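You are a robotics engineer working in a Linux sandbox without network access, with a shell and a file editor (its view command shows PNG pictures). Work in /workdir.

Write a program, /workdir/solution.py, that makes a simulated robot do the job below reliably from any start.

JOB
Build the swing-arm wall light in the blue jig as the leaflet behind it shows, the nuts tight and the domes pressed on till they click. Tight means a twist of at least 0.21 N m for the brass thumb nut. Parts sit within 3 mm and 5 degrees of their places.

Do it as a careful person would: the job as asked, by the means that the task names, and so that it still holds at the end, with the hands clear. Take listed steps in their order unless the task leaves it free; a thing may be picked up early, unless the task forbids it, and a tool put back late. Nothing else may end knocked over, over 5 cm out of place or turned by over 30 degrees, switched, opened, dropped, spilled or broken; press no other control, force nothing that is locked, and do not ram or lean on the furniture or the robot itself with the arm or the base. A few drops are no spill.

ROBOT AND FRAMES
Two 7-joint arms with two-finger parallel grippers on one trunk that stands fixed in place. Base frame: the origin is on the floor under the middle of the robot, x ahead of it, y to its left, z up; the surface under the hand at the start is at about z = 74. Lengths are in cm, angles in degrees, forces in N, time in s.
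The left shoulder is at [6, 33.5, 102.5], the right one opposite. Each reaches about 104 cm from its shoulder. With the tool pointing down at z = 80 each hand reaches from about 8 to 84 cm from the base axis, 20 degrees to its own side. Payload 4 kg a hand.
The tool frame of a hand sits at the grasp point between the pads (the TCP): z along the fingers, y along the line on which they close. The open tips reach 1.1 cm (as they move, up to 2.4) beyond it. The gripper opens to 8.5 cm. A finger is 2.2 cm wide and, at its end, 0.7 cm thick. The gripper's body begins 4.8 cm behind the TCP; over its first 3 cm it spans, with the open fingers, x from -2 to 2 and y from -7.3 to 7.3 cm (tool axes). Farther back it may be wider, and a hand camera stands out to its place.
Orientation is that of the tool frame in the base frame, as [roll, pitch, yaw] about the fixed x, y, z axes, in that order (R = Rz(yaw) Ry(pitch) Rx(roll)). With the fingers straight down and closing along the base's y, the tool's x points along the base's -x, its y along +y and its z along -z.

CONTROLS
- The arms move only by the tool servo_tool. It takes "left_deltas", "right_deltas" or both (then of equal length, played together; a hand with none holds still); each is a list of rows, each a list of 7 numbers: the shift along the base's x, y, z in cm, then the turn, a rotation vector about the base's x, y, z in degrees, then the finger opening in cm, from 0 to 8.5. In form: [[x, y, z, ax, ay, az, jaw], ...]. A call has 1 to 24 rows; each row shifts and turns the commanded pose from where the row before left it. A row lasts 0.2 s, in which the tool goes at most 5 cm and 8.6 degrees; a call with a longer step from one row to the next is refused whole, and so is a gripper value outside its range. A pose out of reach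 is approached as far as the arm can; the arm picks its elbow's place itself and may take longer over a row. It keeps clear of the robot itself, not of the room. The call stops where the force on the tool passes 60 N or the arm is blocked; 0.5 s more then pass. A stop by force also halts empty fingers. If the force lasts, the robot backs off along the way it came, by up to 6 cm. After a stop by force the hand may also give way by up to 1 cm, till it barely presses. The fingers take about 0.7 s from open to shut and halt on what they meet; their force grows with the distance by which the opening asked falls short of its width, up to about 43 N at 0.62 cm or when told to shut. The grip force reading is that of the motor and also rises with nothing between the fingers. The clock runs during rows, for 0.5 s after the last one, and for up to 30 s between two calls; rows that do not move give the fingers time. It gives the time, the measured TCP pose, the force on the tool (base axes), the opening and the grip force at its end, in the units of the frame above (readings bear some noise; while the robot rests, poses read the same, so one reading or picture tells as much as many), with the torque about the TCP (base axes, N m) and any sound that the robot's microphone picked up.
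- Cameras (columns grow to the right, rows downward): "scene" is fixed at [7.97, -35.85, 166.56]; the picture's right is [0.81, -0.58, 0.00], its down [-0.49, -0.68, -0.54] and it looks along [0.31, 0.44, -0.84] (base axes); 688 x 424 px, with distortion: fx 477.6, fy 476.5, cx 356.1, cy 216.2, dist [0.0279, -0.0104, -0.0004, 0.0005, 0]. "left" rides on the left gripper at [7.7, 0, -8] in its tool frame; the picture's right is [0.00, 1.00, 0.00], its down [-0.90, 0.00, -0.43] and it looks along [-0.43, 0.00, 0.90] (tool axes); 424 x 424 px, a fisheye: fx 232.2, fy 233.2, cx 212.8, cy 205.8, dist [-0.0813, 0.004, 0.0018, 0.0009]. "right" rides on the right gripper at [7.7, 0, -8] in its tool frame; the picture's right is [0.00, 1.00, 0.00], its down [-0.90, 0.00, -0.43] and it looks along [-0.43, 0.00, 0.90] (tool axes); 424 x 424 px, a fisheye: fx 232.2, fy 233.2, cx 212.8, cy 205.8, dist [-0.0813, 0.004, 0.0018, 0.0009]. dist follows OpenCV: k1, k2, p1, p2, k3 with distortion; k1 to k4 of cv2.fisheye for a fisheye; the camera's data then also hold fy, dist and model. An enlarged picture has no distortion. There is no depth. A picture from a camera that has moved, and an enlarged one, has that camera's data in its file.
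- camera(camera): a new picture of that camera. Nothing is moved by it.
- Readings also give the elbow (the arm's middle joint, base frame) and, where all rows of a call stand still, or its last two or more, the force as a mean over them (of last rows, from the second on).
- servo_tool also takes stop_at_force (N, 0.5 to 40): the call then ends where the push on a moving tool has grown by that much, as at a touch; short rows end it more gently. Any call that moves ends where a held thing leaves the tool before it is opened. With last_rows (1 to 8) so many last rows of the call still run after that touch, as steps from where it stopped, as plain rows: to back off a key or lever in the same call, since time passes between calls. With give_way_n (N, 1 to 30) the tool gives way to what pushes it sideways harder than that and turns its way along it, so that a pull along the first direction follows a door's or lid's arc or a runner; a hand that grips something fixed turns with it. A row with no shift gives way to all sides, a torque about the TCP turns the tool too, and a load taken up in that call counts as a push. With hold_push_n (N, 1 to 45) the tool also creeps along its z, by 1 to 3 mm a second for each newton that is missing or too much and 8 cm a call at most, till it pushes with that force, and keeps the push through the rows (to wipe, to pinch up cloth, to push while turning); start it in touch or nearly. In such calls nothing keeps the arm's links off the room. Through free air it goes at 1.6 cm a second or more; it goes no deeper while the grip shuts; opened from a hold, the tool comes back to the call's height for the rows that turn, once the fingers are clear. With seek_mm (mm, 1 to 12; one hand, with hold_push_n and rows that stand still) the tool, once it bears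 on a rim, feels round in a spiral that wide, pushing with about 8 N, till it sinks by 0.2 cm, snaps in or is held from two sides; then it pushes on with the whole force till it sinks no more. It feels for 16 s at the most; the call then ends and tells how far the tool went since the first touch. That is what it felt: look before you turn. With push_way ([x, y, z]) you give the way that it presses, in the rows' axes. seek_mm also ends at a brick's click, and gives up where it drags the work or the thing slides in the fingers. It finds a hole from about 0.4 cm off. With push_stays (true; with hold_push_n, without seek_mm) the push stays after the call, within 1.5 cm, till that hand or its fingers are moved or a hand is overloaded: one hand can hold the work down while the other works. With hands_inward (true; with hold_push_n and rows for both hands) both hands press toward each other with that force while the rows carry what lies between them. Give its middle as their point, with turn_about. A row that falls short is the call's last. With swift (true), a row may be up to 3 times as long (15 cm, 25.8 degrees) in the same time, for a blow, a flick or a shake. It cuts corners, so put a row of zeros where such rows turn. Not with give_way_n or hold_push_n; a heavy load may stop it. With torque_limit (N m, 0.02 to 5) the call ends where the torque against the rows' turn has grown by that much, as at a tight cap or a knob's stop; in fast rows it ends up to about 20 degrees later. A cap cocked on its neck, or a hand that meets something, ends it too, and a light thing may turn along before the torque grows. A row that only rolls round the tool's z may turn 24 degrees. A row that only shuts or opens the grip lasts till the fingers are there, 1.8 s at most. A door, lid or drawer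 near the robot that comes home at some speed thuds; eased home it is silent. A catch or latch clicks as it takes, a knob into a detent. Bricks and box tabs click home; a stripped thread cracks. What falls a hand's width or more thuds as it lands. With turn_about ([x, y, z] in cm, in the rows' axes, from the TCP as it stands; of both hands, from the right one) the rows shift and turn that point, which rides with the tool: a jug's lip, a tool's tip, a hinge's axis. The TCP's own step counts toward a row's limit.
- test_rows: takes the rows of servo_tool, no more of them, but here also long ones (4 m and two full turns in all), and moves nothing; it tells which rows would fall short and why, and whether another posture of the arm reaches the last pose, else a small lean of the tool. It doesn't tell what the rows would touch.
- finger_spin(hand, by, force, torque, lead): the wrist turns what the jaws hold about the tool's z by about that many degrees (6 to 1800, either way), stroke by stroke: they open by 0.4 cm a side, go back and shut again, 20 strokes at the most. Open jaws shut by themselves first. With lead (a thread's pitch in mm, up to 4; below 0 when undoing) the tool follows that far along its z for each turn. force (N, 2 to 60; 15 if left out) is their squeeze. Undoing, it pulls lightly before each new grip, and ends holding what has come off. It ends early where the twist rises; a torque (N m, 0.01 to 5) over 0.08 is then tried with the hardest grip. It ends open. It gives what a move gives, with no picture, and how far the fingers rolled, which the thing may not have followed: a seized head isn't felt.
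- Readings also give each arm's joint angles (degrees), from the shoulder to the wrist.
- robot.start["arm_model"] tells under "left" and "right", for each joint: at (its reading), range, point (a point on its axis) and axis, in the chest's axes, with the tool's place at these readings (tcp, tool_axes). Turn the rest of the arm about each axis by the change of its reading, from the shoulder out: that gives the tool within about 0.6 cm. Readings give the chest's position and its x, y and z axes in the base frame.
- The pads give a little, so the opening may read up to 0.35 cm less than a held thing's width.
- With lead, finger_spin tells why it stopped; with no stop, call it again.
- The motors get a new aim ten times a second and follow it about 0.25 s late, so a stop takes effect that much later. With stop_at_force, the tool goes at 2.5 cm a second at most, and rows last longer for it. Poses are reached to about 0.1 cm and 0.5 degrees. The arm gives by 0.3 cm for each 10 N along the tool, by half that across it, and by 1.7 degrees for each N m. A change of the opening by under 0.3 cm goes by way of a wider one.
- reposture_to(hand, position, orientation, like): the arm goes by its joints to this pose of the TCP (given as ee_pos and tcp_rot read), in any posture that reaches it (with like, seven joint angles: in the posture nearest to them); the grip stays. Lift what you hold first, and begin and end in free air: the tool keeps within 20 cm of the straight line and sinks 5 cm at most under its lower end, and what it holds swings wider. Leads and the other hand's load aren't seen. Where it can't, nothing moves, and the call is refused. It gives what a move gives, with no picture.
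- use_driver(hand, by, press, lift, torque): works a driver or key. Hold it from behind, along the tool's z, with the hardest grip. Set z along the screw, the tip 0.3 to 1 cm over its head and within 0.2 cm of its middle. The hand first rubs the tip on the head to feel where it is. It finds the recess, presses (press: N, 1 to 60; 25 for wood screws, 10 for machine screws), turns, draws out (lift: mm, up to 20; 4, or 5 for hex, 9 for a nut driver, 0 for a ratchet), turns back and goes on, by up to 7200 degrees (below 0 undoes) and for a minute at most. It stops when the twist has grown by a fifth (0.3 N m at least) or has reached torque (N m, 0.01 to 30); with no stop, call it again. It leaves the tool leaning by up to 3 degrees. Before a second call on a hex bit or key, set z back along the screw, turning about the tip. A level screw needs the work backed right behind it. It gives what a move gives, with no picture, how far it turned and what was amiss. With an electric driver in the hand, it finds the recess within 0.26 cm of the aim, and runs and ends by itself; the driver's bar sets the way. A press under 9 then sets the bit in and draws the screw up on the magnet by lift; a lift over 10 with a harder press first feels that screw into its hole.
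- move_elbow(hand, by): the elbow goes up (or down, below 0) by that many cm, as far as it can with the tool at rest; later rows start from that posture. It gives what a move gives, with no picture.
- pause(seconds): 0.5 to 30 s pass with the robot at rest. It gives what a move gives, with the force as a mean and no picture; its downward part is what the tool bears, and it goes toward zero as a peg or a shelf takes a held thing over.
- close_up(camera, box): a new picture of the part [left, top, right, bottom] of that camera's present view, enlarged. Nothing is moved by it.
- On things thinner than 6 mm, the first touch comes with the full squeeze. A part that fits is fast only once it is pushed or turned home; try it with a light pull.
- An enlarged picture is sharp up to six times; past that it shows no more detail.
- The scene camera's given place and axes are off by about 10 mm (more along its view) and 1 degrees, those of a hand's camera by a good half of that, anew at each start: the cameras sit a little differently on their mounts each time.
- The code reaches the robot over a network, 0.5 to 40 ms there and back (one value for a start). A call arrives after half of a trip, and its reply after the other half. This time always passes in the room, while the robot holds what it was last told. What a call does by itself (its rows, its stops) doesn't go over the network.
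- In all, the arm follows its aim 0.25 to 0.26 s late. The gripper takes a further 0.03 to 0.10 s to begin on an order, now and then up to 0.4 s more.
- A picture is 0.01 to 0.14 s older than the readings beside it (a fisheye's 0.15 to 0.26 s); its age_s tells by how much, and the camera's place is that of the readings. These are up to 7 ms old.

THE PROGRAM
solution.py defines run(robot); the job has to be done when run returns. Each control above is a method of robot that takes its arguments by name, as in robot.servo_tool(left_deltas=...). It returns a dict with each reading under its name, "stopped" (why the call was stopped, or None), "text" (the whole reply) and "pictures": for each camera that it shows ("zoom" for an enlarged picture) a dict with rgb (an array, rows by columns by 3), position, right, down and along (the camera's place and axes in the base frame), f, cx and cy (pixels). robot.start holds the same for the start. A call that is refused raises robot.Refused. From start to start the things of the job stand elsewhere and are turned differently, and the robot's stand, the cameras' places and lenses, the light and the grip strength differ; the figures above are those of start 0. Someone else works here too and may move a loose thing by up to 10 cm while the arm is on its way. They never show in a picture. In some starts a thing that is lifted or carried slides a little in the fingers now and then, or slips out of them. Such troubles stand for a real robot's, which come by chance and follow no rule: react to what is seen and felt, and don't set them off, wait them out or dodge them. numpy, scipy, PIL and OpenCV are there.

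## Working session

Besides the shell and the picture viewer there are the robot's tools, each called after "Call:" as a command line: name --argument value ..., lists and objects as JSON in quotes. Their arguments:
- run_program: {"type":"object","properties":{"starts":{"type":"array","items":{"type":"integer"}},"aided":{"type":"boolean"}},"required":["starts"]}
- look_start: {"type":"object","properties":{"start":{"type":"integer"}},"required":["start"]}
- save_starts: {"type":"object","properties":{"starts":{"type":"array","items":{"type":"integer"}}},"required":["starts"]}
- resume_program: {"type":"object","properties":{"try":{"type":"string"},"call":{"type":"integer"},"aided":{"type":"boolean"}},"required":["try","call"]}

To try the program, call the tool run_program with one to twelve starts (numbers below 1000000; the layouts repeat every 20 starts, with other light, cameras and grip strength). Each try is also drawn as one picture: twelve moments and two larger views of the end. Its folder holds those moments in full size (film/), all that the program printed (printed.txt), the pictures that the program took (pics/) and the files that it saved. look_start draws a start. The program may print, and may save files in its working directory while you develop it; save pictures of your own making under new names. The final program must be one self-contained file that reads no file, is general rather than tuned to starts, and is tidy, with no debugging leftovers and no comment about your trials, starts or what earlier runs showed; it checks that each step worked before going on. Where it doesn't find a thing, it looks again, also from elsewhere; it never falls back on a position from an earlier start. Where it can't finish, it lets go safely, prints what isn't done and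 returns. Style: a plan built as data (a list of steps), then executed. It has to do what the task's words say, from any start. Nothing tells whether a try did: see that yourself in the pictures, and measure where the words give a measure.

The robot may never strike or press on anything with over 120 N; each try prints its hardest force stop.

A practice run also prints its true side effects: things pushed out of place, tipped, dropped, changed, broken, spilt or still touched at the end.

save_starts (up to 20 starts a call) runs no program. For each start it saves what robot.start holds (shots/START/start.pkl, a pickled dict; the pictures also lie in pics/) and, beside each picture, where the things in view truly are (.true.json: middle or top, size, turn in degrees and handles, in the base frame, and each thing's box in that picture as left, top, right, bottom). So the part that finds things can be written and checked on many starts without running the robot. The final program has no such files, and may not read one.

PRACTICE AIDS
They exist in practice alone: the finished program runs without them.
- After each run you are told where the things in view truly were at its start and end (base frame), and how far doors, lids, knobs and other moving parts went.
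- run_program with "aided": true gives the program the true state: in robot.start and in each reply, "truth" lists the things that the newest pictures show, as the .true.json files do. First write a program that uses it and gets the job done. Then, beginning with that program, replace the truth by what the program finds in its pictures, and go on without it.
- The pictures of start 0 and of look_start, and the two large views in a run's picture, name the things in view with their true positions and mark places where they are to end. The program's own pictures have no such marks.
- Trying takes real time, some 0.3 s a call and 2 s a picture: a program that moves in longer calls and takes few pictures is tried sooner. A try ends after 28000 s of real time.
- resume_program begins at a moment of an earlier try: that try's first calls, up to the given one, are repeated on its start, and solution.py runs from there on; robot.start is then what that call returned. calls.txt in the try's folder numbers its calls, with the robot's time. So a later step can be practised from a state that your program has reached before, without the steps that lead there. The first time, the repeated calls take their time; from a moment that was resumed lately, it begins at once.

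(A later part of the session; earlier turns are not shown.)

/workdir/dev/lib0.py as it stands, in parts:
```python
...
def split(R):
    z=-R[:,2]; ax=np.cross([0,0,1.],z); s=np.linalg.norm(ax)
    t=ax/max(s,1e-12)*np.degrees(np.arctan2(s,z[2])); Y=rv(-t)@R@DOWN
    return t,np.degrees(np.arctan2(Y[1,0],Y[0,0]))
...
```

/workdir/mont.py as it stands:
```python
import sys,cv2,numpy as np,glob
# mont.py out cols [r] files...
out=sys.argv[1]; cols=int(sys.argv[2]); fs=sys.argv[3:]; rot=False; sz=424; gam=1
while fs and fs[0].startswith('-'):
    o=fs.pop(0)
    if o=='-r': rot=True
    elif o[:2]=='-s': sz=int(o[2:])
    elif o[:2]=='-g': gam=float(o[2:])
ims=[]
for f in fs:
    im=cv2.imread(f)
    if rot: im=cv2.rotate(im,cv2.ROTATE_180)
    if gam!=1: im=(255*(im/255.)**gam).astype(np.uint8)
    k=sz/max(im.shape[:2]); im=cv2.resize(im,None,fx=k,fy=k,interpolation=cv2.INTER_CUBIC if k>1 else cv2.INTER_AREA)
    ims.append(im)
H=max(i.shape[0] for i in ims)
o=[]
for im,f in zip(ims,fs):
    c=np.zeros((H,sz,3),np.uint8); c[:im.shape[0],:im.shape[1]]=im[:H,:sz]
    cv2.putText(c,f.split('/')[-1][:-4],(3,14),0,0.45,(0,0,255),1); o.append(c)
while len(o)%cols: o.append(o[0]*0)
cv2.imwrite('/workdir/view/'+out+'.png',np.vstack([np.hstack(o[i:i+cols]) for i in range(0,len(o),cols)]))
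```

```bash
cd /workdir; d=$(ls -d runs/*|tail -1); echo $d; cat $d/printed.txt | cut -c1-900; python3 mont.py v 5 -s330 -g0.7 $d/piv?.png $d/pock??.png $d/rpock??.png $d/lamp?.png $d/jaw?.png
```

```text
runs/006_start17
go right [ 35. -45. 105.] yaw -90 [ 0. -0.  0.] err [-0.2  -0.03 -0.05] [-0.2 -0.1 -0.3] [-38.7, 1.8, -16.4, 104.3, 0.7, 73.8, 111.8] 
go left [50. 20. 95.] yaw 90 [ 0. -0.  0.] err [ 0.05  0.08 -0.14] [0.2 0.1 0.1] [10.0, 26.0, -9.3, 91.9, 4.7, 62.6, 69.4] 
[0, 0, 0, 0, 0, 0, 8.5] 1 6.7 [50.02, 20.07, 94.88] [-180.0, 0.2, -90.1]
[0, 0, 0, 0, 0, 0, 8.5] 1 7.4 [50.02, 20.07, 94.89] [-180.0, 0.2, -90.1]
[0, 0, 0, 0, 0, 0, 8.5] 1 8.1 [50.02, 20.07, 94.88] [-180.0, 0.2, -90.1]
[0.03, 0, 0, 0, 0, 0.1, 8.5] 1 8.8 [50.02, 20.07, 94.88] [-180.0, 0.2, -90.1]
[0.03, 0, 0, 0, 0, 0.1, 8.5] 1 9.6 [50.02, 20.07, 94.88] [-180.0, 0.2, -90.1]
[0.03, 0, 0, 0, 0, 0.1, 8.5] 1 10.3 [50.12, 20.07, 94.86] [180.0, 0.2, -89.6]
[0.03, 0, 0, 0, 0, 0.1, 8.5] 1 11.0 [50.12, 20.07, 94.86] [180.0, 0.2, -89.6]
[0, 0.1, 0.1, 0.3, 0, 0, 8.5] 1 11.7 [50.12, 20.15, 95.0] [180.0, 0.2, -89.6]
[0, 0.1, 0.1, 0.3, 0, 0, 8.5] 1 12.4 [50.14, 20.26, 95.12] [-179.9, 0.7, -89.6]
[0, -0.1, -0.1, -0.3, 0, 0, 8.5] 1 13.1 [50.12, 20.13, 95.03] [180.0, 0.2, -89.6]
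[0, -0.1, -0.1, -0.3, 0, 0, 8.5] 1 13.8 [50.1, 19.98, 94.91] [180.0, 0.2, -89.6]
[1, 0, 0, 0, 0, 0, 8.5] 1 14.5 [51.05, 20.01, 94.9] [179.9, 0.2, -89.5]
[0, 0, 0, 0, 0, 0, 8.5] 1 15.2 [51.04, 20.0, 94.93] [180.0, 0.2, -89.6]
[-1, 0, 0, 0, 0, 0, 8.5] 1 16.0 [50.09, 19.97, 94.91] [-179.9, 0.2, -89.6]
[0, 0, 0, 0, 0, 0, 8.5] 1 16.7 [50.11, 19.98, 94.91] [180.0, 0.2, -89.6]
time: 19.2
left_ee_pos: [50.11, 19.98, 94.9]
left_tcp_rot: [180.0, 0.2, -89.6]
left_force: [0.0, 0.1, -0.9]
left_mean force: [0.12, -0.04, -0.05]
left_wrist_torque: [0.01, 0.01, 0.01]
left_opening: 8.53
left_grasp_force: 0.1
left_joint angles: [10.1, 26.1, -9.3, 91.8, 4.8, 62.6, 68.9]
left_elbow: [24.52, 30.29, 140.29]
right_ee_pos: [34.82, -44.98, 104.96]
right_tcp_rot: [179.9, 0.3, 89.9]
right_force: [0.2, 0.0, -0.7]
right_mean force: [-0.03, 0.12, 0.18]
right_wrist_torque: [0.03, 0.0, -0.01]
right_opening: 8.51
right_grasp_force: 0.2
right_joint angles: [-38.6, 1.8, -16.5, 104.3, 0.8, 73.8, 111.8]
right_elbow: [6.89, -34.17, 144.33]
chest position: [0.01, -0.0, 102.48]
chest axes: [[1.0, 0.0, 0.0], [0.0, 1.0, 0.0], [0.0, 0.0, 1.0]]
every row is in reach
{'stopped': None, 'text': 'left hand would fall short: row 1 (row 1: joint 4 at its end (1 is at the shoulder); short by 35.5 cm and 0.0 degrees; no clear posture reaches the last pose from here)', 'left hand would fall short': 'row 1 (row 1: joint 4 at its end (1 is at the shoulder); short by 35.5 cm and 0.0 degrees; no clear posture reaches the last pose from here)', 'truth': [{'name': 'short twin-rod arm', 'centre': [50.3, 31.0, 76.1], 'size': [24.2, 5.8, 1.8], 'yaw': 180.0, 'tilt': 0, 'foot_top_z': [75.2, 77.0]}, {'name': 'short twin-rod arm', 'centre': [50.3, -22.0, 76.1], 'size': [24.2, 5.8, 1.8], 'yaw': 180.0, 'tilt': 0, 'foot_top_z': [75.2, 77.0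]}, {'name': 'black wall bracket', 'centre': [50.7, 39.5, 78.0], 'size': [5.6, 11.0, 5.6], 'yaw': -90.0, 'tilt': 0, 'foot_top_z': [75.2, 80.8]}, {'name': 'black lamp head', 'centre': [45.2, -35.4, 76.6], 'size': [5.7, 14.3, 5.7], 'yaw': -1
go left [40.8 17.9 90.9] yaw 30 [-7. 13.  0.] err [-0.11 -0.05  0.04] [-0.2 -0.  -0. ] [-4.7, 29.1, -28.0, 101.7, 1.5, 61.7, 128.0] 
go left [34.8 19.5 90.9] yaw 120 [-13.  -7.   0.] err [-0.06  0.2   0.11] [-0.2  0.1  0.2] [1.6, 6.9, -13.7, 131.5, -17.2, 32.2, 58.6] 
go left [36.6 15.5 91.5] yaw 210 [ 0. -0.  0.] err [ 0.11 -0.11 -0.02] [ 0.1  0.  -0.3] [32.1, 15.9, 2.9, 114.8, -0.9, 49.4, -58.5] 
go left [37.2 15.3 91.5] yaw 300 [ 0. -0.  0.] err [-0.09  0.13 -0.06] [ 0.  -0.2  0.3] [46.4, 16.6, 21.4, 114.9, -7.7, 49.6, -141.1] 
go left [42.8 15.7 90.3] yaw 180 [ 0. 25. -0.] err [-0.02  0.12  0.13] [ 0.3 -0.1  0.1] [13.7, 39.1, -8.9, 83.5, -3.3, 81.0, -20.8] 
go left [37.   7.6 89.1] yaw 90 [35. -0.  0.] err [ 0.16 -0.1   0.1 ] [-0.1  0.2 -0.3] [41.3, 44.7, -22.4, 84.4, 31.0, 87.8, 17.5] 
go left [31.5 13.7 90.3] yaw 20 [  9. -23.   0.] err [-0.07 -0.   -0.01] [-0.1  0.1  0.2] [26.5, 16.2, -41.1, 130.8, 51.2, 48.1, 54.6] 
go left [48.   8.4 92.6] yaw 0 [ 0. 15. -0.] err [-0.02 -0.05 -0.08] [-0.1  0.  -0.1] [0.1, 51.7, -56.5, 72.3, 29.8, 85.9, 127.3] 
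go left [35.6  8.4 90.8] yaw 0 [  0. -35.   0.] err [-0.02 -0.07 -0.  ] [-0.1 -0.   0.1] [39.2, 18.3, -30.6, 132.7, 73.2, 43.4, 51.1] 
go left [43.7  0.3 90.8] yaw 90 [35. -0.  0.] err [-0.18 -0.07  0.03] [ 0.1  0.2 -0.1] [47.4, 54.3, -14.2, 57.6, 29.1, 100.3, 28.5] 
go left [57.8 24.7 92.3] yaw 30 [-7. 13.  0.] err [-0.02  0.11  0.12] [-0.4 -0.1 -0.1] [-14.7, 50.3, -41.9, 64.7, 19.6, 84.7, 128.4] 
go left [45.9 22.5 90.5] yaw 0 [  0. -35.   0.] err [-0.07 -0.14 -0.07] [ 0.2 -0.  -0. ] [10.8, 14.3, -17.5, 137.9, 101.1, 19.7, 57.3] 
go left [54.  13.3 89.7] yaw 90 [40. -0.  0.] err [-0.11  0.06 -0.19] [0.2 0.  0.3] [36.1, 54.5, -7.5, 62.2, 34.7, 93.6, 40.5] 
go left [62.8  4.5 92.3] yaw 0 [ 0. 15. -0.] err [0.01 0.1  0.07] [-0.  -0.   0.3] [22.9, 73.8, -34.1, 3.2, 26.6, 117.0, 152.6] 
go left [50.4  4.5 90.5] yaw 0 [  0. -35.   0.] err [ 0.06 -0.13  0.03] [-0.1  0.1  0. ] [46.3, 26.8, -0.7, 113.2, 61.8, 28.6, 80.3] 
go left [58.5 -3.6 90.5] yaw 90 [35. -0.  0.] err [-0.72  0.92 -0.06] [-3.1  1.7 -8.5] [46.1, 77.0, 4.9, 4.1, 22.4, 117.6, 62.0] 
   TEXT time: 90.6 | left_ee_pos: [57.78, -2.72, 90.42] | left_tcp_rot: [178.3, 31.8, -99.4] | left_force: [0.3, 0.2, -0.4] | left_wrist_torque: [0.03, -0.02, 0.01] | left_opening: 8.53 | left_grasp_force: 0.0 | left_joint angles: [46.1, 77.0, 4.9, 4.1, 22.4, 117.6, 62.0] | left_elbow: [34.64, 3.7, 112.11] | left hand out of ening: 8.51 | right_grasp_force: 0.1 | right_joint angles: [-38.5, 1.7, -16.4, 104.3, 0.8, 73.8, 111.8] | right_elbow: [6.89, -34.17, 144.33] | left joints allow a turn about the tool's z of: [110.0, -230.0] | chest position: [0.01, -0.0, 102.48] | chest axes: [[1.0, 0.0, 0.0], [0.0, 1.0, 0.0], [0.0, 0.0, 1.0]]
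go left [ 58.3 -13.5  92.3] yaw 0 [ 0. 15. -0.] err [-0.57 10.71 -1.74] [ 34.  -36.8  75.3] [46.0, 77.0, 4.7, 3.5, 22.2, 117.9, 62.8] 
   TEXT time: 92.5 | left_ee_pos: [57.76, -2.79, 90.52] | left_tcp_rot: [177.7, 31.3, -100.3] | left_force: [-0.9, 0.1, 0.8] | left_wrist_torque: [-0.03, 0.0, -0.01] | left_opening: 8.53 | left_grasp_force: 0.0 | left_joint angles: [46.0, 77.0, 4.7, 3.5, 22.2, 117.9, 62.8] | left_elbow: [34.72, 3.88, 111.68] | left hand out  ening: 8.51 | right_grasp_force: 0.0 | right_joint angles: [-38.5, 1.8, -16.4, 104.3, 0.8, 73.8, 111.8] | right_elbow: [6.89, -34.17, 144.33] | left joints allow a turn about the tool's z of: [110.0, -230.0] | chest position: [0.01, -0.0, 102.48] | chest axes: [[1.0, 0.0, 0.0], [0.0, 1.0, 0.0], [0.0, 0.0, 1.0]]
go left [ 45.9 -13.5  90.5] yaw 0 [  0. -35.   0.] err [ 0.09  0.01 -0.02] [-0.2 -0.1 -0.3] [61.9, 39.3, -4.0, 88.7, 49.4, 46.8, 82.3] 
go left [ 52.  -12.8  92.8] yaw -20 [-3. -9.  0.] err [-0.09 -0.02  0.15] [ 0.2 -0.2  0.1] [35.5, 48.0, -26.6, 60.2, 27.1, 68.3, 138.6] 
go left [ 54.  -21.6  90.5] yaw 90 [35. -0.  0.] err [-1.31  5.33  1.22] [-16.9  20.7 -60.2] [51.9, 74.0, -10.3, 2.2, 23.3, 109.6, 105.4] 
   TEXT time: 104.2 | left_ee_pos: [52.69, -16.31, 91.7] | left_tcp_rot: [171.3, 10.8, -154.7] | left_force: [-0.9, -0.6, 0.3] | left_wrist_torque: [-0.02, -0.01, 0.02] | left_opening: 8.53 | left_grasp_force: 0.0 | left_joint angles: [51.9, 74.0, -10.3, 2.2, 23.3, 109.6, 105.4] | left_elbow: [31.19, 1.58, 114.38] | left han pening: 8.51 | right_grasp_force: 0.0 | right_joint angles: [-38.5, 1.8, -16.4, 104.3, 0.8, 73.8, 111.8] | right_elbow: [6.89, -34.17, 144.33] | left joints allow a turn about the tool's z of: [70.0, -280.0] | chest position: [0.01, -0.0, 102.48] | chest axes: [[1.0, 0.0, 0.0], [0.0, 1.0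, 0.0], [0.0, 0.0, 1.0]]
go left [ 35.  45. 105.] yaw 90 [ 0. -0.  0.] err [-0.04  0.16  0.03] [-0.   0.   0.2] [-12.2, 1.3, 11.1, 104.6, -0.2, 74.2, 113.2] 
go right [41.3  8.4 90.9] yaw 0 [ 0. 15. -0.] err [0.02 0.01 0.02] [-0.1  0.1  0. ] [25.3, 53.3, -43.3, 62.4, 20.9, 83.1, 118.3] 
go right [34.8  4.6 90.9] yaw -120 [13. -7.  0.] err [ 0.09 -0.14 -0.06] [ 0.2 -0.1  0.1] [41.8, 22.7, -11.8, 109.1, 4.4, 33.5, 4.6] 
go right [36.6  8.6 91.5] yaw -210 [ 0. -0.  0.] err [-0.    0.1  -0.05] [ 0.1  0.  -0. ] [61.5, 34.8, 13.2, 83.6, -8.6, 62.5, -76.6] 
go right [37.2  8.8 91.5] yaw 60 [ 0. -0.  0.] err [ 0.06 -0.1  -0.02] [0.4 0.2 0.2] [24.5, 46.5, -54.3, 81.0, 38.0, 71.5, 158.3] 
go right [42.8  8.4 90.3] yaw -180 [-0. 25.  0.] err [-0.08 -0.02 -0.12] [-0.1 -0.1 -0.1] [39.3, 55.0, -0.9, 50.4, -14.9, 94.1, -38.5] 
go right [37.  16.5 89.1] yaw -90 [-35.  -0.   0.] err [ 0.86 -1.58 -0.06] [  5.8  -4.5 -15. ] [62.8, 71.6, 10.9, 17.7, 1.4, 117.6, 17.3] 
   TEXT time: 147.6 | left_ee_pos: [34.9, 45.12, 104.99] | left_tcp_rot: [179.9, 0.1, -89.9] | left_force: [0.7, 0.1, 0.2] | left_wrist_torque: [0.03, -0.01, 0.01] | left_opening: 8.53 | left_grasp_force: 0.0 | left_joint angles: [-12.2, 1.2, 11.0, 104.7, -0.1, 74.1, 113.1] | left_elbow: [6.7, 33.86, 144.4] | right_ee_pos: [ f reach, approached as far as the arm can: row 15 (row 15: joint 6 at its end (1 is at the shoulder); short by 0.7 cm and 6.0 degrees) | right joints allow a turn about the tool's z of: [200.0, -160.0] | chest position: [0.01, -0.0, 102.48] | chest axes: [[1.0, 0.0, 0.0], [0.0, 1.0, 0.0], [0.0, 0.0, 1.0]]
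go right [31.2  8.4 90.3] yaw 0 [  0. -25.   0.] err [ 0.08 -0.09  0.11] [-0.  -0.1 -0. ] [70.8, 28.2, -3.8, 104.0, 36.7, 46.7, 80.6] 
go right [58.3 22.5 92.3] yaw 0 [ 0. 15. -0.] err [-7.01 -3.45 -0.49] [  0.3 -10.    0. ] [46.9, 73.8, -23.6, 1.9, 19.4, 107.6, 131.3] 
   TEXT time: 157.5 | left_ee_pos: [34.9, 45.12, 104.99] | left_tcp_rot: [179.9, 0.1, -89.9] | left_force: [-0.3, -0.5, 0.5] | left_wrist_torque: [0.0, 0.0, -0.01] | left_opening: 8.53 | left_grasp_force: 0.1 | left_joint angles: [-12.2, 1.2, 11.0, 104.7, -0.1, 74.1, 113.1] | left_elbow: [6.94, 33.73, 144.48] | right_ee_pos: t of reach, approached as far as the arm can: row 6 (row 6: joint 4 at its end (1 is at the shoulder); short by 3.3 cm and 4.0 degrees) | right joints allow a turn about the tool's z of: [300.0, -40.0] | chest position: [0.01, -0.0, 102.48] | chest axes: [[1.0, 0.0, 0.0], [0.0, 1.0, 0.0], [0.0, 0.0, 1.0]]
go right [54.  30.6 90.5] yaw -90 [-35.  -0.   0.] err [ -2.73 -11.6    1.23] [30.9 30.8 85.2] [47.1, 73.5, -23.3, 2.6, 19.7, 107.3, 130.0] 
   TEXT time: 159.5 | left_ee_pos: [34.9, 45.12, 104.99] | left_tcp_rot: [179.9, 0.1, -89.9] | left_force: [-0.2, -0.5, -0.8] | left_wrist_torque: [0.0, 0.02, -0.01] | left_opening: 8.53 | left_grasp_force: 0.0 | left_joint angles: [-12.2, 1.2, 11.0, 104.7, -0.1, 74.1, 113.1] | left_elbow: [6.94, 33.73, 144.48] | right_ee_po t of reach, approached as far as the arm can: row 1 (row 1: joint 4 at its end (1 is at the shoulder); short by 0.7 cm and 5.0 degrees) | right joints allow a turn about the tool's z of: [300.0, -40.0] | chest position: [0.01, -0.0, 102.48] | chest axes: [[1.0, 0.0, 0.0], [0.0, 1.0, 0.0], [0.0, 0.0, 1.0]]
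go right [ 49.  -37.6  90.9] yaw -30 [ 7. 13. -0.] err [0.12 0.16 0.02] [ 0.2 -0.1 -0.1] [-25.2, 37.3, -25.5, 86.2, 8.5, 72.9, 149.1] 
go right [ 46.2 -33.6  91.4] yaw -120 [-9.  5.  0.] err [ 0.07 -0.12 -0.  ] [ 0.2 -0.1 -0. ] [6.0, 25.1, 1.4, 101.5, 8.7, 59.3, 50.5] 
go right [ 49.5 -37.   90.8] yaw -200 [ 7. 19. -0.] err [ 0.06 -0.03 -0.09] [ 0.1  0.2 -0.4] [1.4, 39.8, 17.0, 80.1, -13.2, 82.1, -2.4] 
go right [ 44.5 -37.4  91.4] yaw -290 [ 9. -3.  0.] err [-0.06 -0.02  0.18] [-0.  -0.  -0.1] [15.8, 21.8, 40.3, 112.1, -29.5, 55.2, -69.5] 
go right [ 47.  -25.4  87.5] yaw -100 [-44.   8.   0.] err [ 0.04  0.06 -0.05] [ 0.4  0.  -0.1] [35.5, 46.9, 4.6, 86.9, 28.8, 80.2, 34.7] 
go right [ 50. -10.  90.] yaw -90 [ 0. -0.  0.] err [-0.06 -0.03 -0.1 ] [-0.4 -0.2 -0.1] [19.7, 34.1, -12.8, 88.8, 9.0, 58.1, 54.8] 
8.5 8.51 0.2 191.5
6 6.0 0.1 192.4
4 3.99 0.0 193.5
2 2.03 0.1 194.5
0 0.02 19.9 195.4
```

View /workdir/view/v.png

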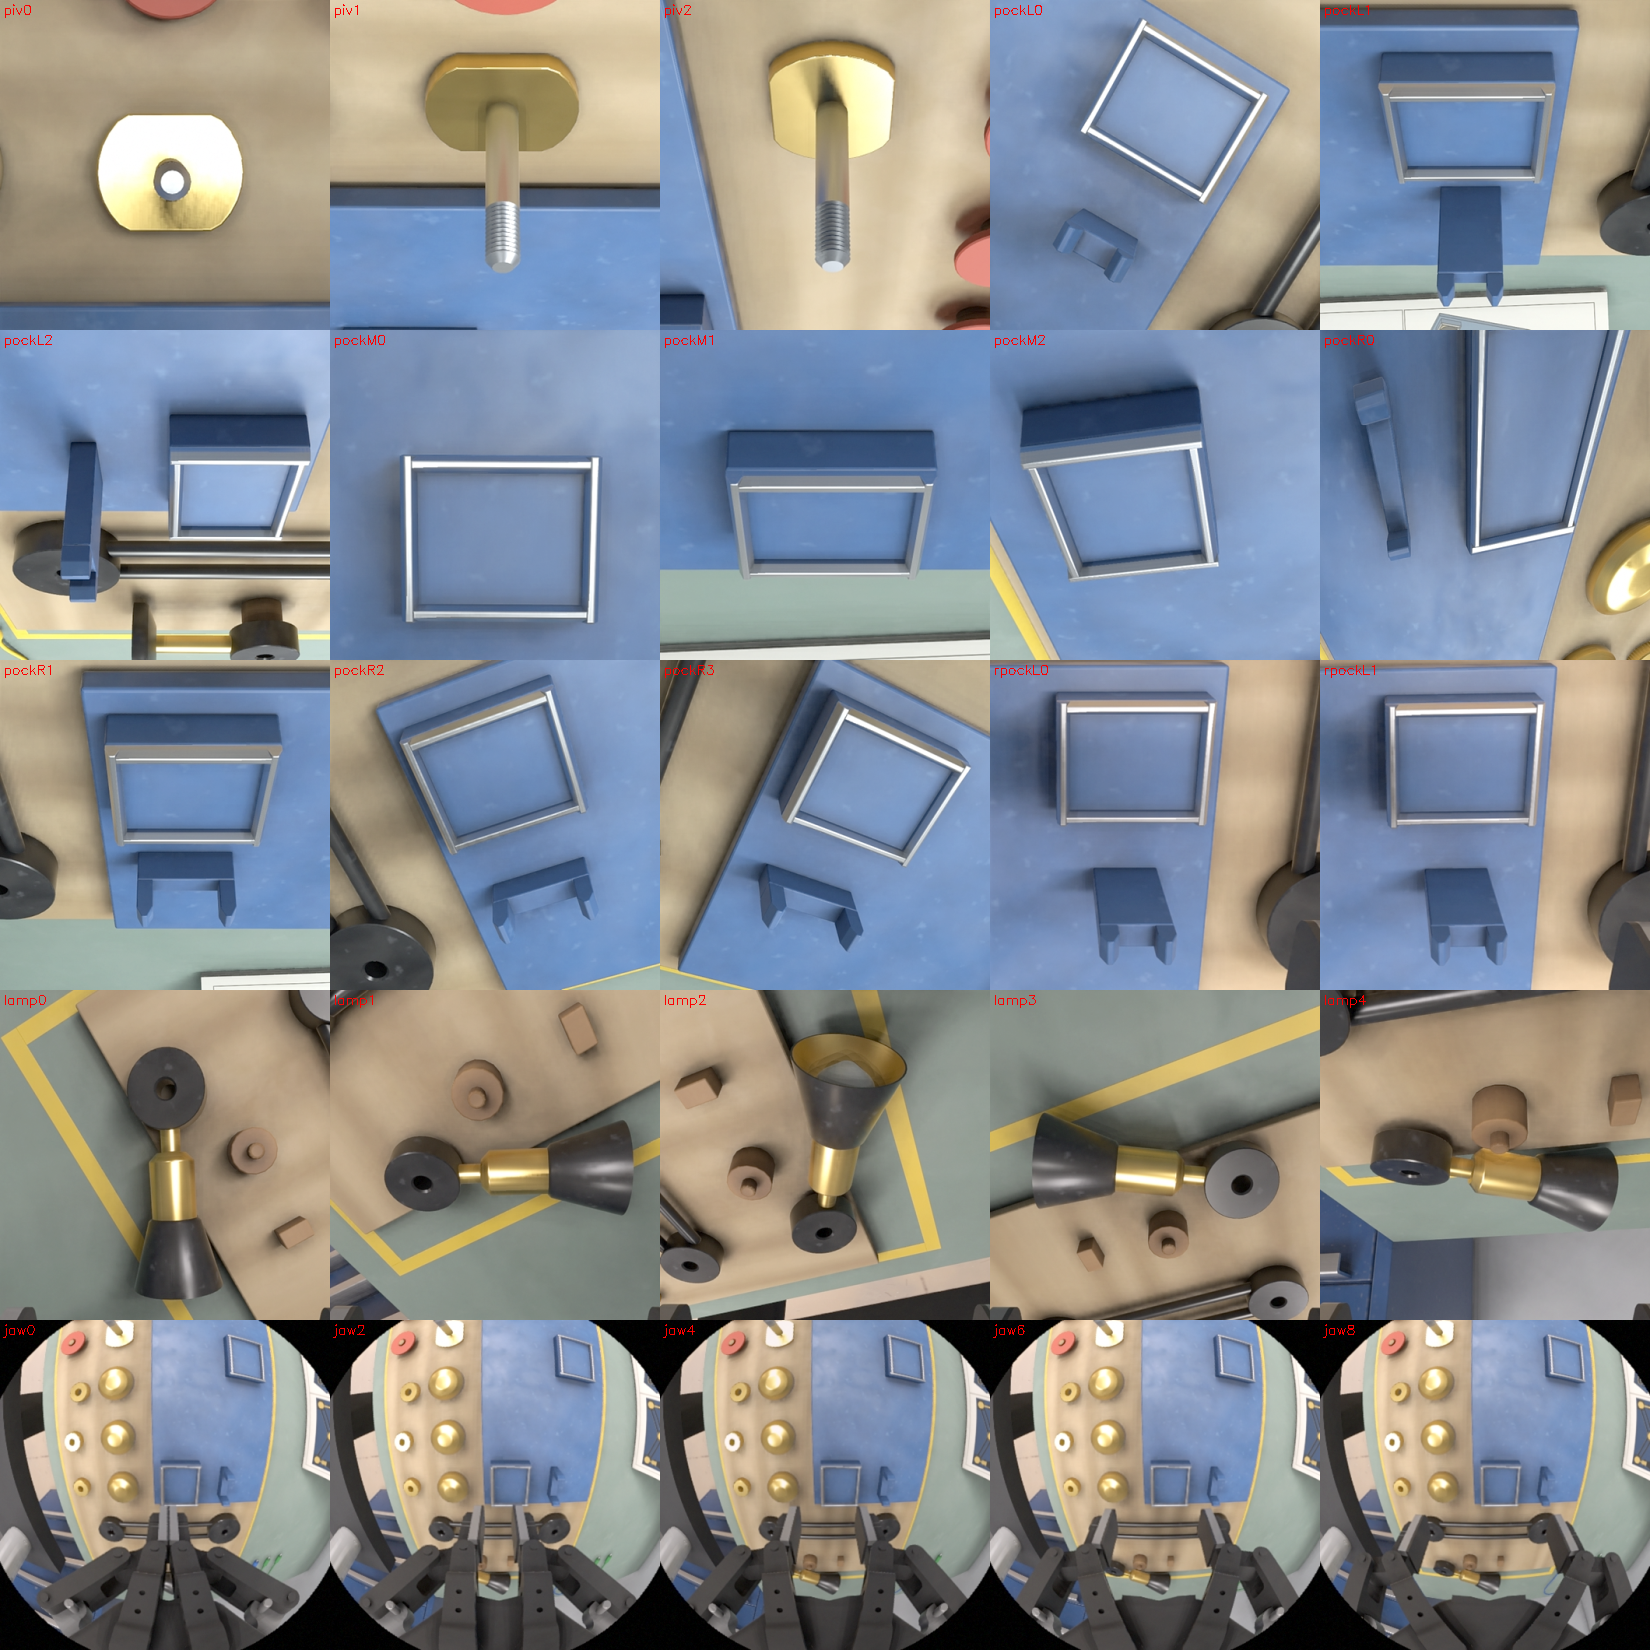

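```bash
cd /workdir; mkdir -p src; cat > src/a_geometry.py <<'E'
import itertools
from collections import namedtuple

import cv2
import numpy as np
from scipy.spatial import ConvexHull
from scipy.spatial.transform import Rotation

# ---------------------------------------------------------------- poses (4 x 4; cm, degrees)

X, Y, Z = np.eye(3)


def turn(vector):
    return cv2.Rodrigues(np.radians(np.asarray(vector, float)))[0]


def turn_vector(matrix):
    return Rotation.from_matrix(matrix).as_rotvec(degrees=True)


def pose(place=(0, 0, 0), axes=np.eye(3)):
    result = np.eye(4)
    result[:3, :3], result[:3, 3] = axes, place
    return result


def inverse(frame):
    return pose(-frame[:3, :3].T @ frame[:3, 3], frame[:3, :3].T)


def apply(frame, points):
    return np.asarray(points, float) @ frame[:3, :3].T + frame[:3, 3]


def shifted(frame, by):
    return pose(frame[:3, 3] + by, frame[:3, :3])


def nudged(frame, step):
    """The frame shifted and turned by six numbers along its own axes."""
    return frame @ pose(step[:3], turn(step[3:6]))


def norm(vector):
    return np.linalg.norm(vector, axis=-1)


def unit(vector):
    return vector / np.maximum(norm(vector), 1e-9)[..., None]


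def angle_between(a, b):
    return np.degrees(np.arctan2(norm(np.cross(a, b)), np.dot(a, b)))


def turn_onto(a, b):
    """The rotation vector of the smallest turn that lays direction a on direction b."""
    return unit(np.cross(a, b)) * angle_between(a, b)


def heading(vector):
    return np.degrees(np.arctan2(vector[1], vector[0]))


def wrapped(angle, period=360):
    return (angle + period / 2) % period - period / 2


def tilt(frame):
    return angle_between(frame[:3, 2], Z)


# ---------------------------------------------------------------- shapes


def lathe(profile, centre=(0, 0, 0), axis=Z, sides=36):
    """The corners of a turned solid; profile lists (height along the axis, radius)."""
    angles = np.arange(sides) * 2 * np.pi / sides
    ring = np.outer(np.cos(angles), np.roll(axis, 1)) + np.outer(np.sin(angles), np.roll(axis, 2))
    return np.vstack([np.add(centre, height * axis) + radius * ring for height, radius in profile])


def box(x, y, z):
    return np.array(list(itertools.product(x, y, z)), float)


class Shape:
    """A thing made of convex solids, with the rims of holes drawn on its faces."""

    def __init__(self, solids, rims=(), spacing=0.35):
        self.solids, self.planes, edges = solids, [], []
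        for index, corners in enumerate(solids):
            hull = ConvexHull(corners)
            self.planes.append(np.unique(hull.equations.round(5), axis=0))
            for face, others in enumerate(hull.neighbors):
                for corner, other in enumerate(others):
                    one, two = hull.equations[face, :3], hull.equations[other, :3]
                    if face < other and one @ two < 0.99999:
                        a, b = corners[np.delete(hull.simplices[face], corner)]
                        edges.append((a, b, one, two, index))
        for centre, normal, radius in rims:
            ring = lathe([(0, radius)], centre, np.abs(normal), 24)
            edges += [(a, b, normal, normal, -1) for a, b in zip(ring, np.roll(ring, 1, 0))]
        rows = []
        for a, b, one, two, index in edges:
            count = int(np.ceil(norm(b - a) / spacing - 0.3)) or 1
            rows += [np.r_[a + (b - a) * (k + 0.5) / count, unit(b - a), one, two, index] for k in range(count)]
        rows = np.array(rows)
        self.points, self.tangents, self.side_a, self.side_b = (rows[:, k:k + 3] for k in (0, 3, 6, 9))
        self.owner = rows[:, 12].astype(int)
        self.crease = ((self.side_a * self.side_b).sum(1) < 0.8) | (self.owner < 0)
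        self.corners = np.vstack(solids)
        self.middle = (self.corners.min(0) + self.corners.max(0)) / 2
        self.radius = norm(self.corners - self.middle).max()

    def hits(self, eye, points, margin=0.0):
        """For each solid and point: how far along the line from the eye to the point it is entered (inf: never)."""
        entries = []
        for planes in self.planes:
            start = planes[:, :3] @ eye + planes[:, 3] - margin
            rate = (points - eye) @ planes[:, :3].T
            where = -start / np.where(np.abs(rate) < 1e-9, 1e-9, rate)
            enter = np.where(rate < 0, where, 0).max(1)
            leave = np.where(rate < 0, np.inf, where).min(1)
            entries.append(np.where(enter < leave, enter, np.inf))
        return np.array(entries)

    def gap(self, points):
        """Roughly the distance of each point from the surface; below zero inside."""
        return np.min([(points @ planes[:, :3].T + planes[:, 3]).max(1) for planes in self.planes], axis=0)

    def edges_seen_from(self, eye):
        """The indices of the edge points that show, and which of them lie on a solid's outline."""
        sight = eye - self.points
        front_a, front_b = (sight * self.side_a).sum(1) > 0, (sight * self.side_b).sum(1) > 0
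        outline = front_a != front_b
        index = np.flatnonzero(outline | (self.crease & front_a))
        index = index[self.hits(eye, self.points[index], -0.02).min(0) > 0.999]
        return index, outline[index]
E
cat > src/b_pictures.py <<'E'


# ---------------------------------------------------------------- pictures and edge fitting


class View:
    """A picture with its camera. mount holds, by reference, the camera's offset from its given place."""

    def __init__(self, picture, mount):
        self.given = pose(picture["position"], Rotation.from_matrix(
            np.c_[picture["right"], picture["down"], picture["along"]]).as_matrix())
        self.mount = mount
        self.focal = np.array([picture["f"], picture.get("fy", picture["f"])])
        self.centre = np.array([picture["cx"], picture["cy"]])
        self.fisheye = picture["dist"] if picture.get("model") == "fisheye" else None
        self.rgb = picture["rgb"]
        self.size = np.array(self.rgb.shape[1::-1])
        self.lab = cv2.cvtColor(cv2.GaussianBlur(self.rgb.astype(np.float32) / 255, (0, 0), 0.7), cv2.COLOR_RGB2Lab)
        self.blockers = []

    @property
    def frame(self):
        return nudged(self.given, self.mount)

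    @property
    def eye(self):
        return self.frame[:3, 3]

    def project(self, points):
        local = apply(inverse(self.frame), points)
        if self.fisheye is None:
            return local[..., :2] / np.maximum(local[..., 2:], 1e-3) * self.focal + self.centre
        off = np.arctan2(norm(local[..., :2]), local[..., 2])
        bent = off * np.polyval([*self.fisheye[::-1], 1], off ** 2)
        return unit(local[..., :2]) * bent[..., None] * self.focal + self.centre

    def inside(self, pixels, margin=3):
        result = ((pixels > margin) & (pixels < self.size - 1 - margin)).all(-1)
        if self.fisheye is not None:
            result &= norm(pixels - self.centre) < 0.92 * self.focal[0] - margin
        return result

    def sample(self, pixels):
        maps = pixels.reshape(len(pixels), -1, 2).astype(np.float32)
        colours = cv2.remap(self.lab, maps, None, cv2.INTER_LINEAR, borderMode=cv2.BORDER_REPLICATE)
        return colours.reshape(*pixels.shape[:-1], 3)

    def scale(self, point):
        """Pixels for each cm at that point."""
        return self.focal[0] / norm(point - self.eye)

    def unblocked(self, points, others=()):
        free = np.ones(len(points), bool)
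        for shape, frame in [*self.blockers, *others]:
            back = inverse(frame)
            free &= shape.hits(apply(back, self.eye), apply(back, points), 0.03).min(0) > 0.995
        return free


Edges = namedtuple("Edges", "points normals pixels offsets strength outline")


def find_edges(view, shape, frame, reach, others=()):
    """Looks within reach (cm) across each of the shape's edges for the change of colour that belongs to it."""
    index, outline = shape.edges_seen_from(apply(inverse(frame), view.eye))
    points = apply(frame, shape.points[index])
    pixels = view.project(points)
    along = view.project(apply(frame, shape.points[index] + 0.01 * shape.tangents[index])) - pixels
    scale = view.scale(frame[:3, 3])
    keep = view.inside(pixels) & view.unblocked(points, others) & (norm(along) > 0.002 * scale)
    if keep.sum() < 6:
        return None
    index, outline, pixels, along = index[keep], outline[keep], pixels[keep], unit(along[keep])
    normals = along[:, ::-1] * [1, -1]
    width = max(reach * scale, 2.0)
    stride = max(width / 14, 0.6)
    count = int(width / stride) + 2
    steps = np.arange(-count, count + 1) * stride
    run = np.linspace(-1, 1, 5) * np.clip(0.09 * scale, 1.0, 4.0)
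    colours = view.sample(pixels[:, None, None] + steps[:, None, None] * normals[:, None, None]
                          + run[:, None] * along[:, None, None]) * [1, 1.5, 1.5]
    across = (colours[:, 2:] - colours[:, :-2]).mean(2)
    change = norm(across) / (2 * min(stride, 1.0))
    peak = (change[:, 1:-1] >= change[:, :-2]) & (change[:, 1:-1] > change[:, 2:])
    worth = peak * np.sqrt(change[:, 1:-1]) * np.exp(-0.7 * (steps[2:-2] / width) ** 2)
    best, rows = worth.argmax(1) + 1, np.arange(len(index))
    before, top, after = change[rows, best - 1], change[rows, best], change[rows, best + 1]
    fine = np.clip(0.5 * (after - before) / np.maximum(2 * top - before - after, 1e-6), -0.5, 0.5)
    offsets = steps[best + 1] + fine * stride
    strength = np.clip((top - 0.6) / 2.0, 0, 1) * (worth.max(1) > 0)
    return Edges(shape.points[index], normals, pixels + offsets[:, None] * normals, offsets / scale, strength, outline)


def misfit(view, edges, frame):
    """How far (cm) each edge point of the shape at that pose lies from the edge found for it."""
    errors = ((view.project(apply(frame, edges.points)) - edges.pixels) * edges.normals).sum(1)
    return errors / view.scale(frame[:3, 3])


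def solve(errors_of, weights, stiffness, offset, tolerance):
    """One robust Gauss-Newton step; stiffness pulls offset + step toward zero."""
    errors = errors_of(np.zeros(len(stiffness)))
    slopes = np.array([errors_of(step) - errors for step in 1e-3 * np.eye(len(stiffness))]).T / 1e-3
    step = np.zeros(len(stiffness))
    for _ in range(5):
        trust = weights / (1 + ((errors + slopes @ step) / tolerance) ** 2) ** 2 / tolerance ** 2
        step = -np.linalg.solve((slopes.T * trust) @ slopes + np.diag(stiffness),
                                (slopes.T * trust) @ errors + stiffness * offset)
    return step
E
cat > dev/fitdev.py <<'E'
import sys,pickle,glob,os
exec(open('/workdir/src/a_geometry.py').read()); exec(open('/workdir/src/b_pictures.py').read())
np.set_printoptions(precision=3,suppress=True,linewidth=200)
def load(f,mount):
    p=pickle.load(open(f,'rb')); v=View(p,mount); v.p=p; v.name=os.path.basename(f)[:-4]; return v
def draw(v,items,k=2,rot=False):
    im=cv2.resize((255*(v.rgb[:,:,::-1]/255.)**0.75).astype(np.uint8),None,fx=k,fy=k,interpolation=cv2.INTER_CUBIC)
    for s,T in items:
        i,o=s.edges_seen_from(apply(inverse(T),v.eye))
        for q,oo in zip(v.project(apply(T,s.points[i])),o):
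            if abs(q).max()<5000: cv2.circle(im,tuple(int(x) for x in np.round(((q+.5)*k-.5)*16)),int(9*k),(0,255,0) if oo else (255,0,255),-1,cv2.LINE_AA,4)
    return im
def sheet(ims,cols,name='v'):
    ims=list(ims)
    while len(ims)%cols: ims.append(ims[0]*0)
    cv2.imwrite('/workdir/view/%s.png'%name,np.vstack([np.hstack(ims[i:i+cols]) for i in range(0,len(ims),cols)]))
E
cat > dev/cal1.py <<'E'
exec(open('/workdir/dev/fitdev.py').read())
d='/workdir/runs/006_start17/'
W=Shape([lathe([(-.2,2.0),(.2,2.0)],sides=48)])
for pre,P in (('wash',[37,15.7,76.6]),('rwash',[37,8.4,76.6])):
    m=np.zeros(6); vs=[load(f,m) for f in sorted(glob.glob(d+pre+'?.pkl'))]
    T=pose(P)
    # per view free fit
    cs=[]
    for v in vs:
        red=(v.lab[...,1]>28).astype(np.uint8); n,l,st,c=cv2.connectedComponentsWithStats(red); k=1+np.argmax(st[1:,4]); cs.append(c[k])
    from scipy.optimize import least_squares
    def f(x):
        m[:]=x[:6]; return np.r_[np.concatenate([(v.project(T[:3,3]+x[6:9])-c)/50 for v,c in zip(vs,cs)]),x[:6]*0.02]
    x=least_squares(f,np.zeros(9)).x; m[:]=x[:6]; T=shifted(T,x[6:9]); print(x)
    for reach in (.3,.2,.1,.1,.05,.05,.05):
        E=[find_edges(v,W,T,reach) for v in vs]; m0=m.copy()
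        def errs(s):
            m[:]=m0+s[:6]; return np.concatenate([misfit(v,e,nudged(T,np.r_[s[6:9],0,0,0])) for v,e in zip(vs,E)])
        w=np.concatenate([e.strength*e.outline for e in E])
        s=solve(errs,w,np.r_[np.ones(6)*3,np.zeros(3)+1e-3],np.r_[m0,0,0,0],reach/3); m[:]=m0+s[:6]; T=shifted(T,s[6:9])
    print('mount',m,'P',T[:3,3])
    for v in vs:
        e=find_edges(v,W,T,.08); r=misfit(v,e,T)[e.outline]; n=e.normals[e.outline]
        out=np.sign(((e.pixels[e.outline]-v.project(T[:3,3]))*n).sum(1))
        a=np.linalg.lstsq(np.c_[n,out],r,rcond=None)[0]
        print(v.name,'rms %.3f'%r.std(),'shift/size',a, 'tcp bias',v.p['position']-apply(pose(*v.p['tcp']),[7.7,0,-8]))
    pickle.dump(m,open(d+pre+'_mount.pk','wb'))
    if pre=='wash': sheet([draw(v,[(W,T)],1) for v in vs],4)
E
python3 dev/cal1.py
```

```text
[-0.139  0.085 -0.388  0.135  0.083 -0.133 -0.021  0.099 -0.001]
mount [-0.203 -0.52  -0.907 -1.324  0.196  0.115] P [36.982 15.782 76.583]
wash0 rms 0.005 shift/size [ 0.004  0.002 -0.004] tcp bias [ 0.01   0.073 -0.03 ]
wash1 rms 0.005 shift/size [-0.002 -0.002 -0.004] tcp bias [-0.025  0.06  -0.04 ]
wash2 rms 0.022 shift/size [ 0.009 -0.023  0.008] tcp bias [-0.06   0.066 -0.043]
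wash3 rms 0.010 shift/size [-0.006  0.009  0.004] tcp bias [ 0.01   0.058 -0.023]
wash4 rms 0.012 shift/size [-0.012  0.002  0.007] tcp bias [-0.037  0.046 -0.068]
wash5 rms 0.012 shift/size [0.008 0.006 0.004] tcp bias [-0.031  0.072 -0.046]
wash6 rms 0.008 shift/size [-0.    -0.006  0.005] tcp bias [-0.016  0.049 -0.014]
[-0.052 -0.045 -0.354  0.063 -0.472 -0.766  0.055  0.011 -0.07 ]
mount [-0.393 -0.787 -0.555 -1.683  0.268 -0.292] P [37.066  8.4   76.578]
rwash0 rms 0.003 shift/size [ 0.    -0.002 -0.002] tcp bias [ 0.1   -0.014  0.02 ]
rwash1 rms 0.007 shift/size [ 0.004  0.005 -0.004] tcp bias [ 0.06  -0.009  0.012]
rwash2 rms 0.025 shift/size [-0.012 -0.031 -0.   ] tcp bias [ 0.03  -0.013  0.053]
rwash3 rms 0.010 shift/size [-0.002 -0.001  0.   ] tcp bias [ 0.066 -0.02   0.007]
rwash4 rms 0.018 shift/size [-0.007  0.02   0.007] tcp bias [ 0.067 -0.018  0.016]
rwash5 rms 0.012 shift/size [ 0.007 -0.001  0.009] tcp bias [ 0.083 -0.024  0.022]
rwash6 rms 0.016 shift/size [ 0.002 -0.013  0.011] tcp bias [0.089 0.008 0.034]
```

```bash
cd /workdir; sed -i 's/^def load(f,mount):/USE_TCP=True\nAX=turn([0,-25.47,0])@np.array([[0,-1.,0],[1,0,0],[0,0,1]])\ndef load(f,mount):/; s/v=View(p,mount); v.p=p;/v=View(p,mount); v.p=p\n    if USE_TCP and "tcp" in p: v.given[:3,3]=p["tcp"][0]+v.given[:3,:3]@AX.T@[7.7,0,-8]\n   /' dev/fitdev.py; tail -22 dev/fitdev.py | head -9; python3 dev/cal1.py
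```

```text
import sys,pickle,glob,os
exec(open('/workdir/src/a_geometry.py').read()); exec(open('/workdir/src/b_pictures.py').read())
np.set_printoptions(precision=3,suppress=True,linewidth=200)
USE_TCP=True
AX=turn([0,-25.47,0])@np.array([[0,-1.,0],[1,0,0],[0,0,1]])
def load(f,mount):
    p=pickle.load(open(f,'rb')); v=View(p,mount); v.p=p
    if USE_TCP and "tcp" in p: v.given[:3,3]=p["tcp"][0]+v.given[:3,:3]@AX.T@[7.7,0,-8]
    v.name=os.path.basename(f)[:-4]; return v
[-0.112  0.227 -1.139  0.16   0.047 -0.409 -0.005  0.033  0.055]
mount [-0.124 -0.457 -0.934 -1.233  0.065 -0.223] P [36.991 15.715 76.633]
wash0 rms 0.006 shift/size [ 0.003  0.003 -0.005] tcp bias [ 0.01   0.073 -0.03 ]
wash1 rms 0.008 shift/size [-0.002 -0.008 -0.006] tcp bias [-0.025  0.06  -0.04 ]
wash2 rms 0.022 shift/size [-0.022  0.008  0.006] tcp bias [-0.06   0.066 -0.043]
wash3 rms 0.006 shift/size [0.004 0.003 0.003] tcp bias [ 0.01   0.058 -0.023]
wash4 rms 0.007 shift/size [-0.003 -0.002  0.004] tcp bias [-0.037  0.046 -0.068]
wash5 rms 0.016 shift/size [0.019 0.005 0.003] tcp bias [-0.031  0.072 -0.046]
wash6 rms 0.013 shift/size [-0.015 -0.005  0.006] tcp bias [-0.016  0.049 -0.014]
[ 0.024 -0.049 -0.377 -0.006 -0.705 -0.332 -0.012  0.021 -0.075]
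mount [-0.104 -0.859 -0.56  -1.901 -0.461  0.043] P [36.998  8.411 76.57 ]
rwash0 rms 0.006 shift/size [-0.005  0.006 -0.001] tcp bias [ 0.1   -0.014  0.02 ]
rwash1 rms 0.006 shift/size [-0.004 -0.005 -0.003] tcp bias [ 0.06  -0.009  0.012]
rwash2 rms 0.012 shift/size [ 0.    -0.001  0.002] tcp bias [ 0.03  -0.013  0.053]
rwash3 rms 0.020 shift/size [-0.    -0.025  0.001] tcp bias [ 0.066 -0.02   0.007]
rwash4 rms 0.009 shift/size [0.008 0.001 0.006] tcp bias [ 0.067 -0.018  0.016]
rwash5 rms 0.013 shift/size [0.011 0.002 0.007] tcp bias [ 0.083 -0.024  0.022]
rwash6 rms 0.021 shift/size [ 0.028 -0.001  0.009] tcp bias [0.089 0.008 0.034]
```

```bash
cd /workdir; cat >> dev/fitdev.py <<'E'
def ray(v,uv):
    a=(np.array(uv,float)-v.centre)/v.focal
    return unit(v.frame[:3,:3]@np.r_[a,1])
def onplane(v,uv,axis,val):
    r=ray(v,uv); return v.eye+r*(val-v.eye[axis])/r[axis]
def tri(obs):
    A=np.zeros((3,3)); b=np.zeros(3)
    for v,uv in obs:
        r=ray(v,uv); M=np.eye(3)-np.outer(r,r); A+=M; b+=M@v.eye
    return np.linalg.solve(A,b)
E
cat > dev/t1.py <<'E'
exec(open('/workdir/dev/fitdev.py').read())
d='/workdir/runs/006_start17/'
m=pickle.load(open(d+'wash_mount.pk','rb'))
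V={n:load(d+n+'.pkl',m) for n in 'pockM0 pockM1 pockL0 pockL1 pockL2 pockR1 pockR2 pockR3'.split()}
k=424/330
def P(n,x,y): return V[n],(np.array([x%330,y%330])+.5)*k-.5
for a,b in (((408,457),(734,485)),((596,458),(931,485)),((410,621),(746,577)),((591,622),(915,577))): print('M',tri([P('pockM0',*a),P('pockM1',*b)]))
print('block foot',onplane(*P('pockM1',729,431),2,76.2),onplane(*P('pockM1',934,431),2,76.2))
for z in (76,76.2,76.4): print('far edge',onplane(*P('pockM1',800,569),2,z))
print('L',tri([P('pockL0',1143,21),P('pockL1',1389,93)]),tri([P('pockL0',1264,95),P('pockL1',1549,92)]),tri([P('pockL0',1084,131),P('pockL1',1401,182)]))
print('L plate corner',tri([P('pockL0',1289,90),P('pockL1',1578,24)]))
print('L fork tips',tri([P('pockL0',1059,248),P('pockL1',1445,303)]),tri([P('pockL0',1112,280),P('pockL1',1496,303)]))
print('L fork foot',tri([P('pockL0',1084,209),P('pockL1',1441,187)]),tri([P('pockL0',1138,241),P('pockL1',1501,187)]))
print('R',tri([P('pockR1',110,755),P('pockR2',403,743)]),tri([P('pockR1',277,755),P('pockR2',547,693)]))
print('R plate corner',tri([P('pockR1',82,686),P('pockR2',376,708)]))
print('R fork tips',tri([P('pockR1',143,925),P('pockR2',507,942)]),tri([P('pockR1',229,925),P('pockR2',591,917)]))
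print('R fork foot',tri([P('pockR1',138,853),P('pockR2',493,886)]),tri([P('pockR1',234,853),P('pockR2',585,858)]))
E
python3 dev/t1.py
```

```text
M [57.104  1.787 78.338]
M [57.085  7.289 78.334]
M [61.976  1.764 78.384]
M [61.961  7.313 78.378]
block foot [57.303  1.494 76.2  ] [57.278  7.539 76.2  ]
far edge [65.297  3.42  76.   ]
far edge [64.976  3.43  76.2  ]
far edge [64.655  3.439 76.4  ]
L [49.118 19.014 78.148] [49.083 24.47  78.13 ] [53.886 18.971 78.409]
L plate corner [48.073 25.489 76.027]
L fork tips [57.647 20.606 82.088] [57.72  22.793 82.056]
L fork foot [56.908 20.359 76.547] [56.951 23.126 76.519]
R [ 49.019 -15.465  78.255] [49.087 -9.915 78.188]
R plate corner [ 48.029 -16.438  76.114]
R fork tips [ 57.976 -14.576  79.909] [ 57.771 -10.784  80.029]
R fork foot [ 57.165 -14.892  76.549] [ 57.111 -10.445  76.579]
```

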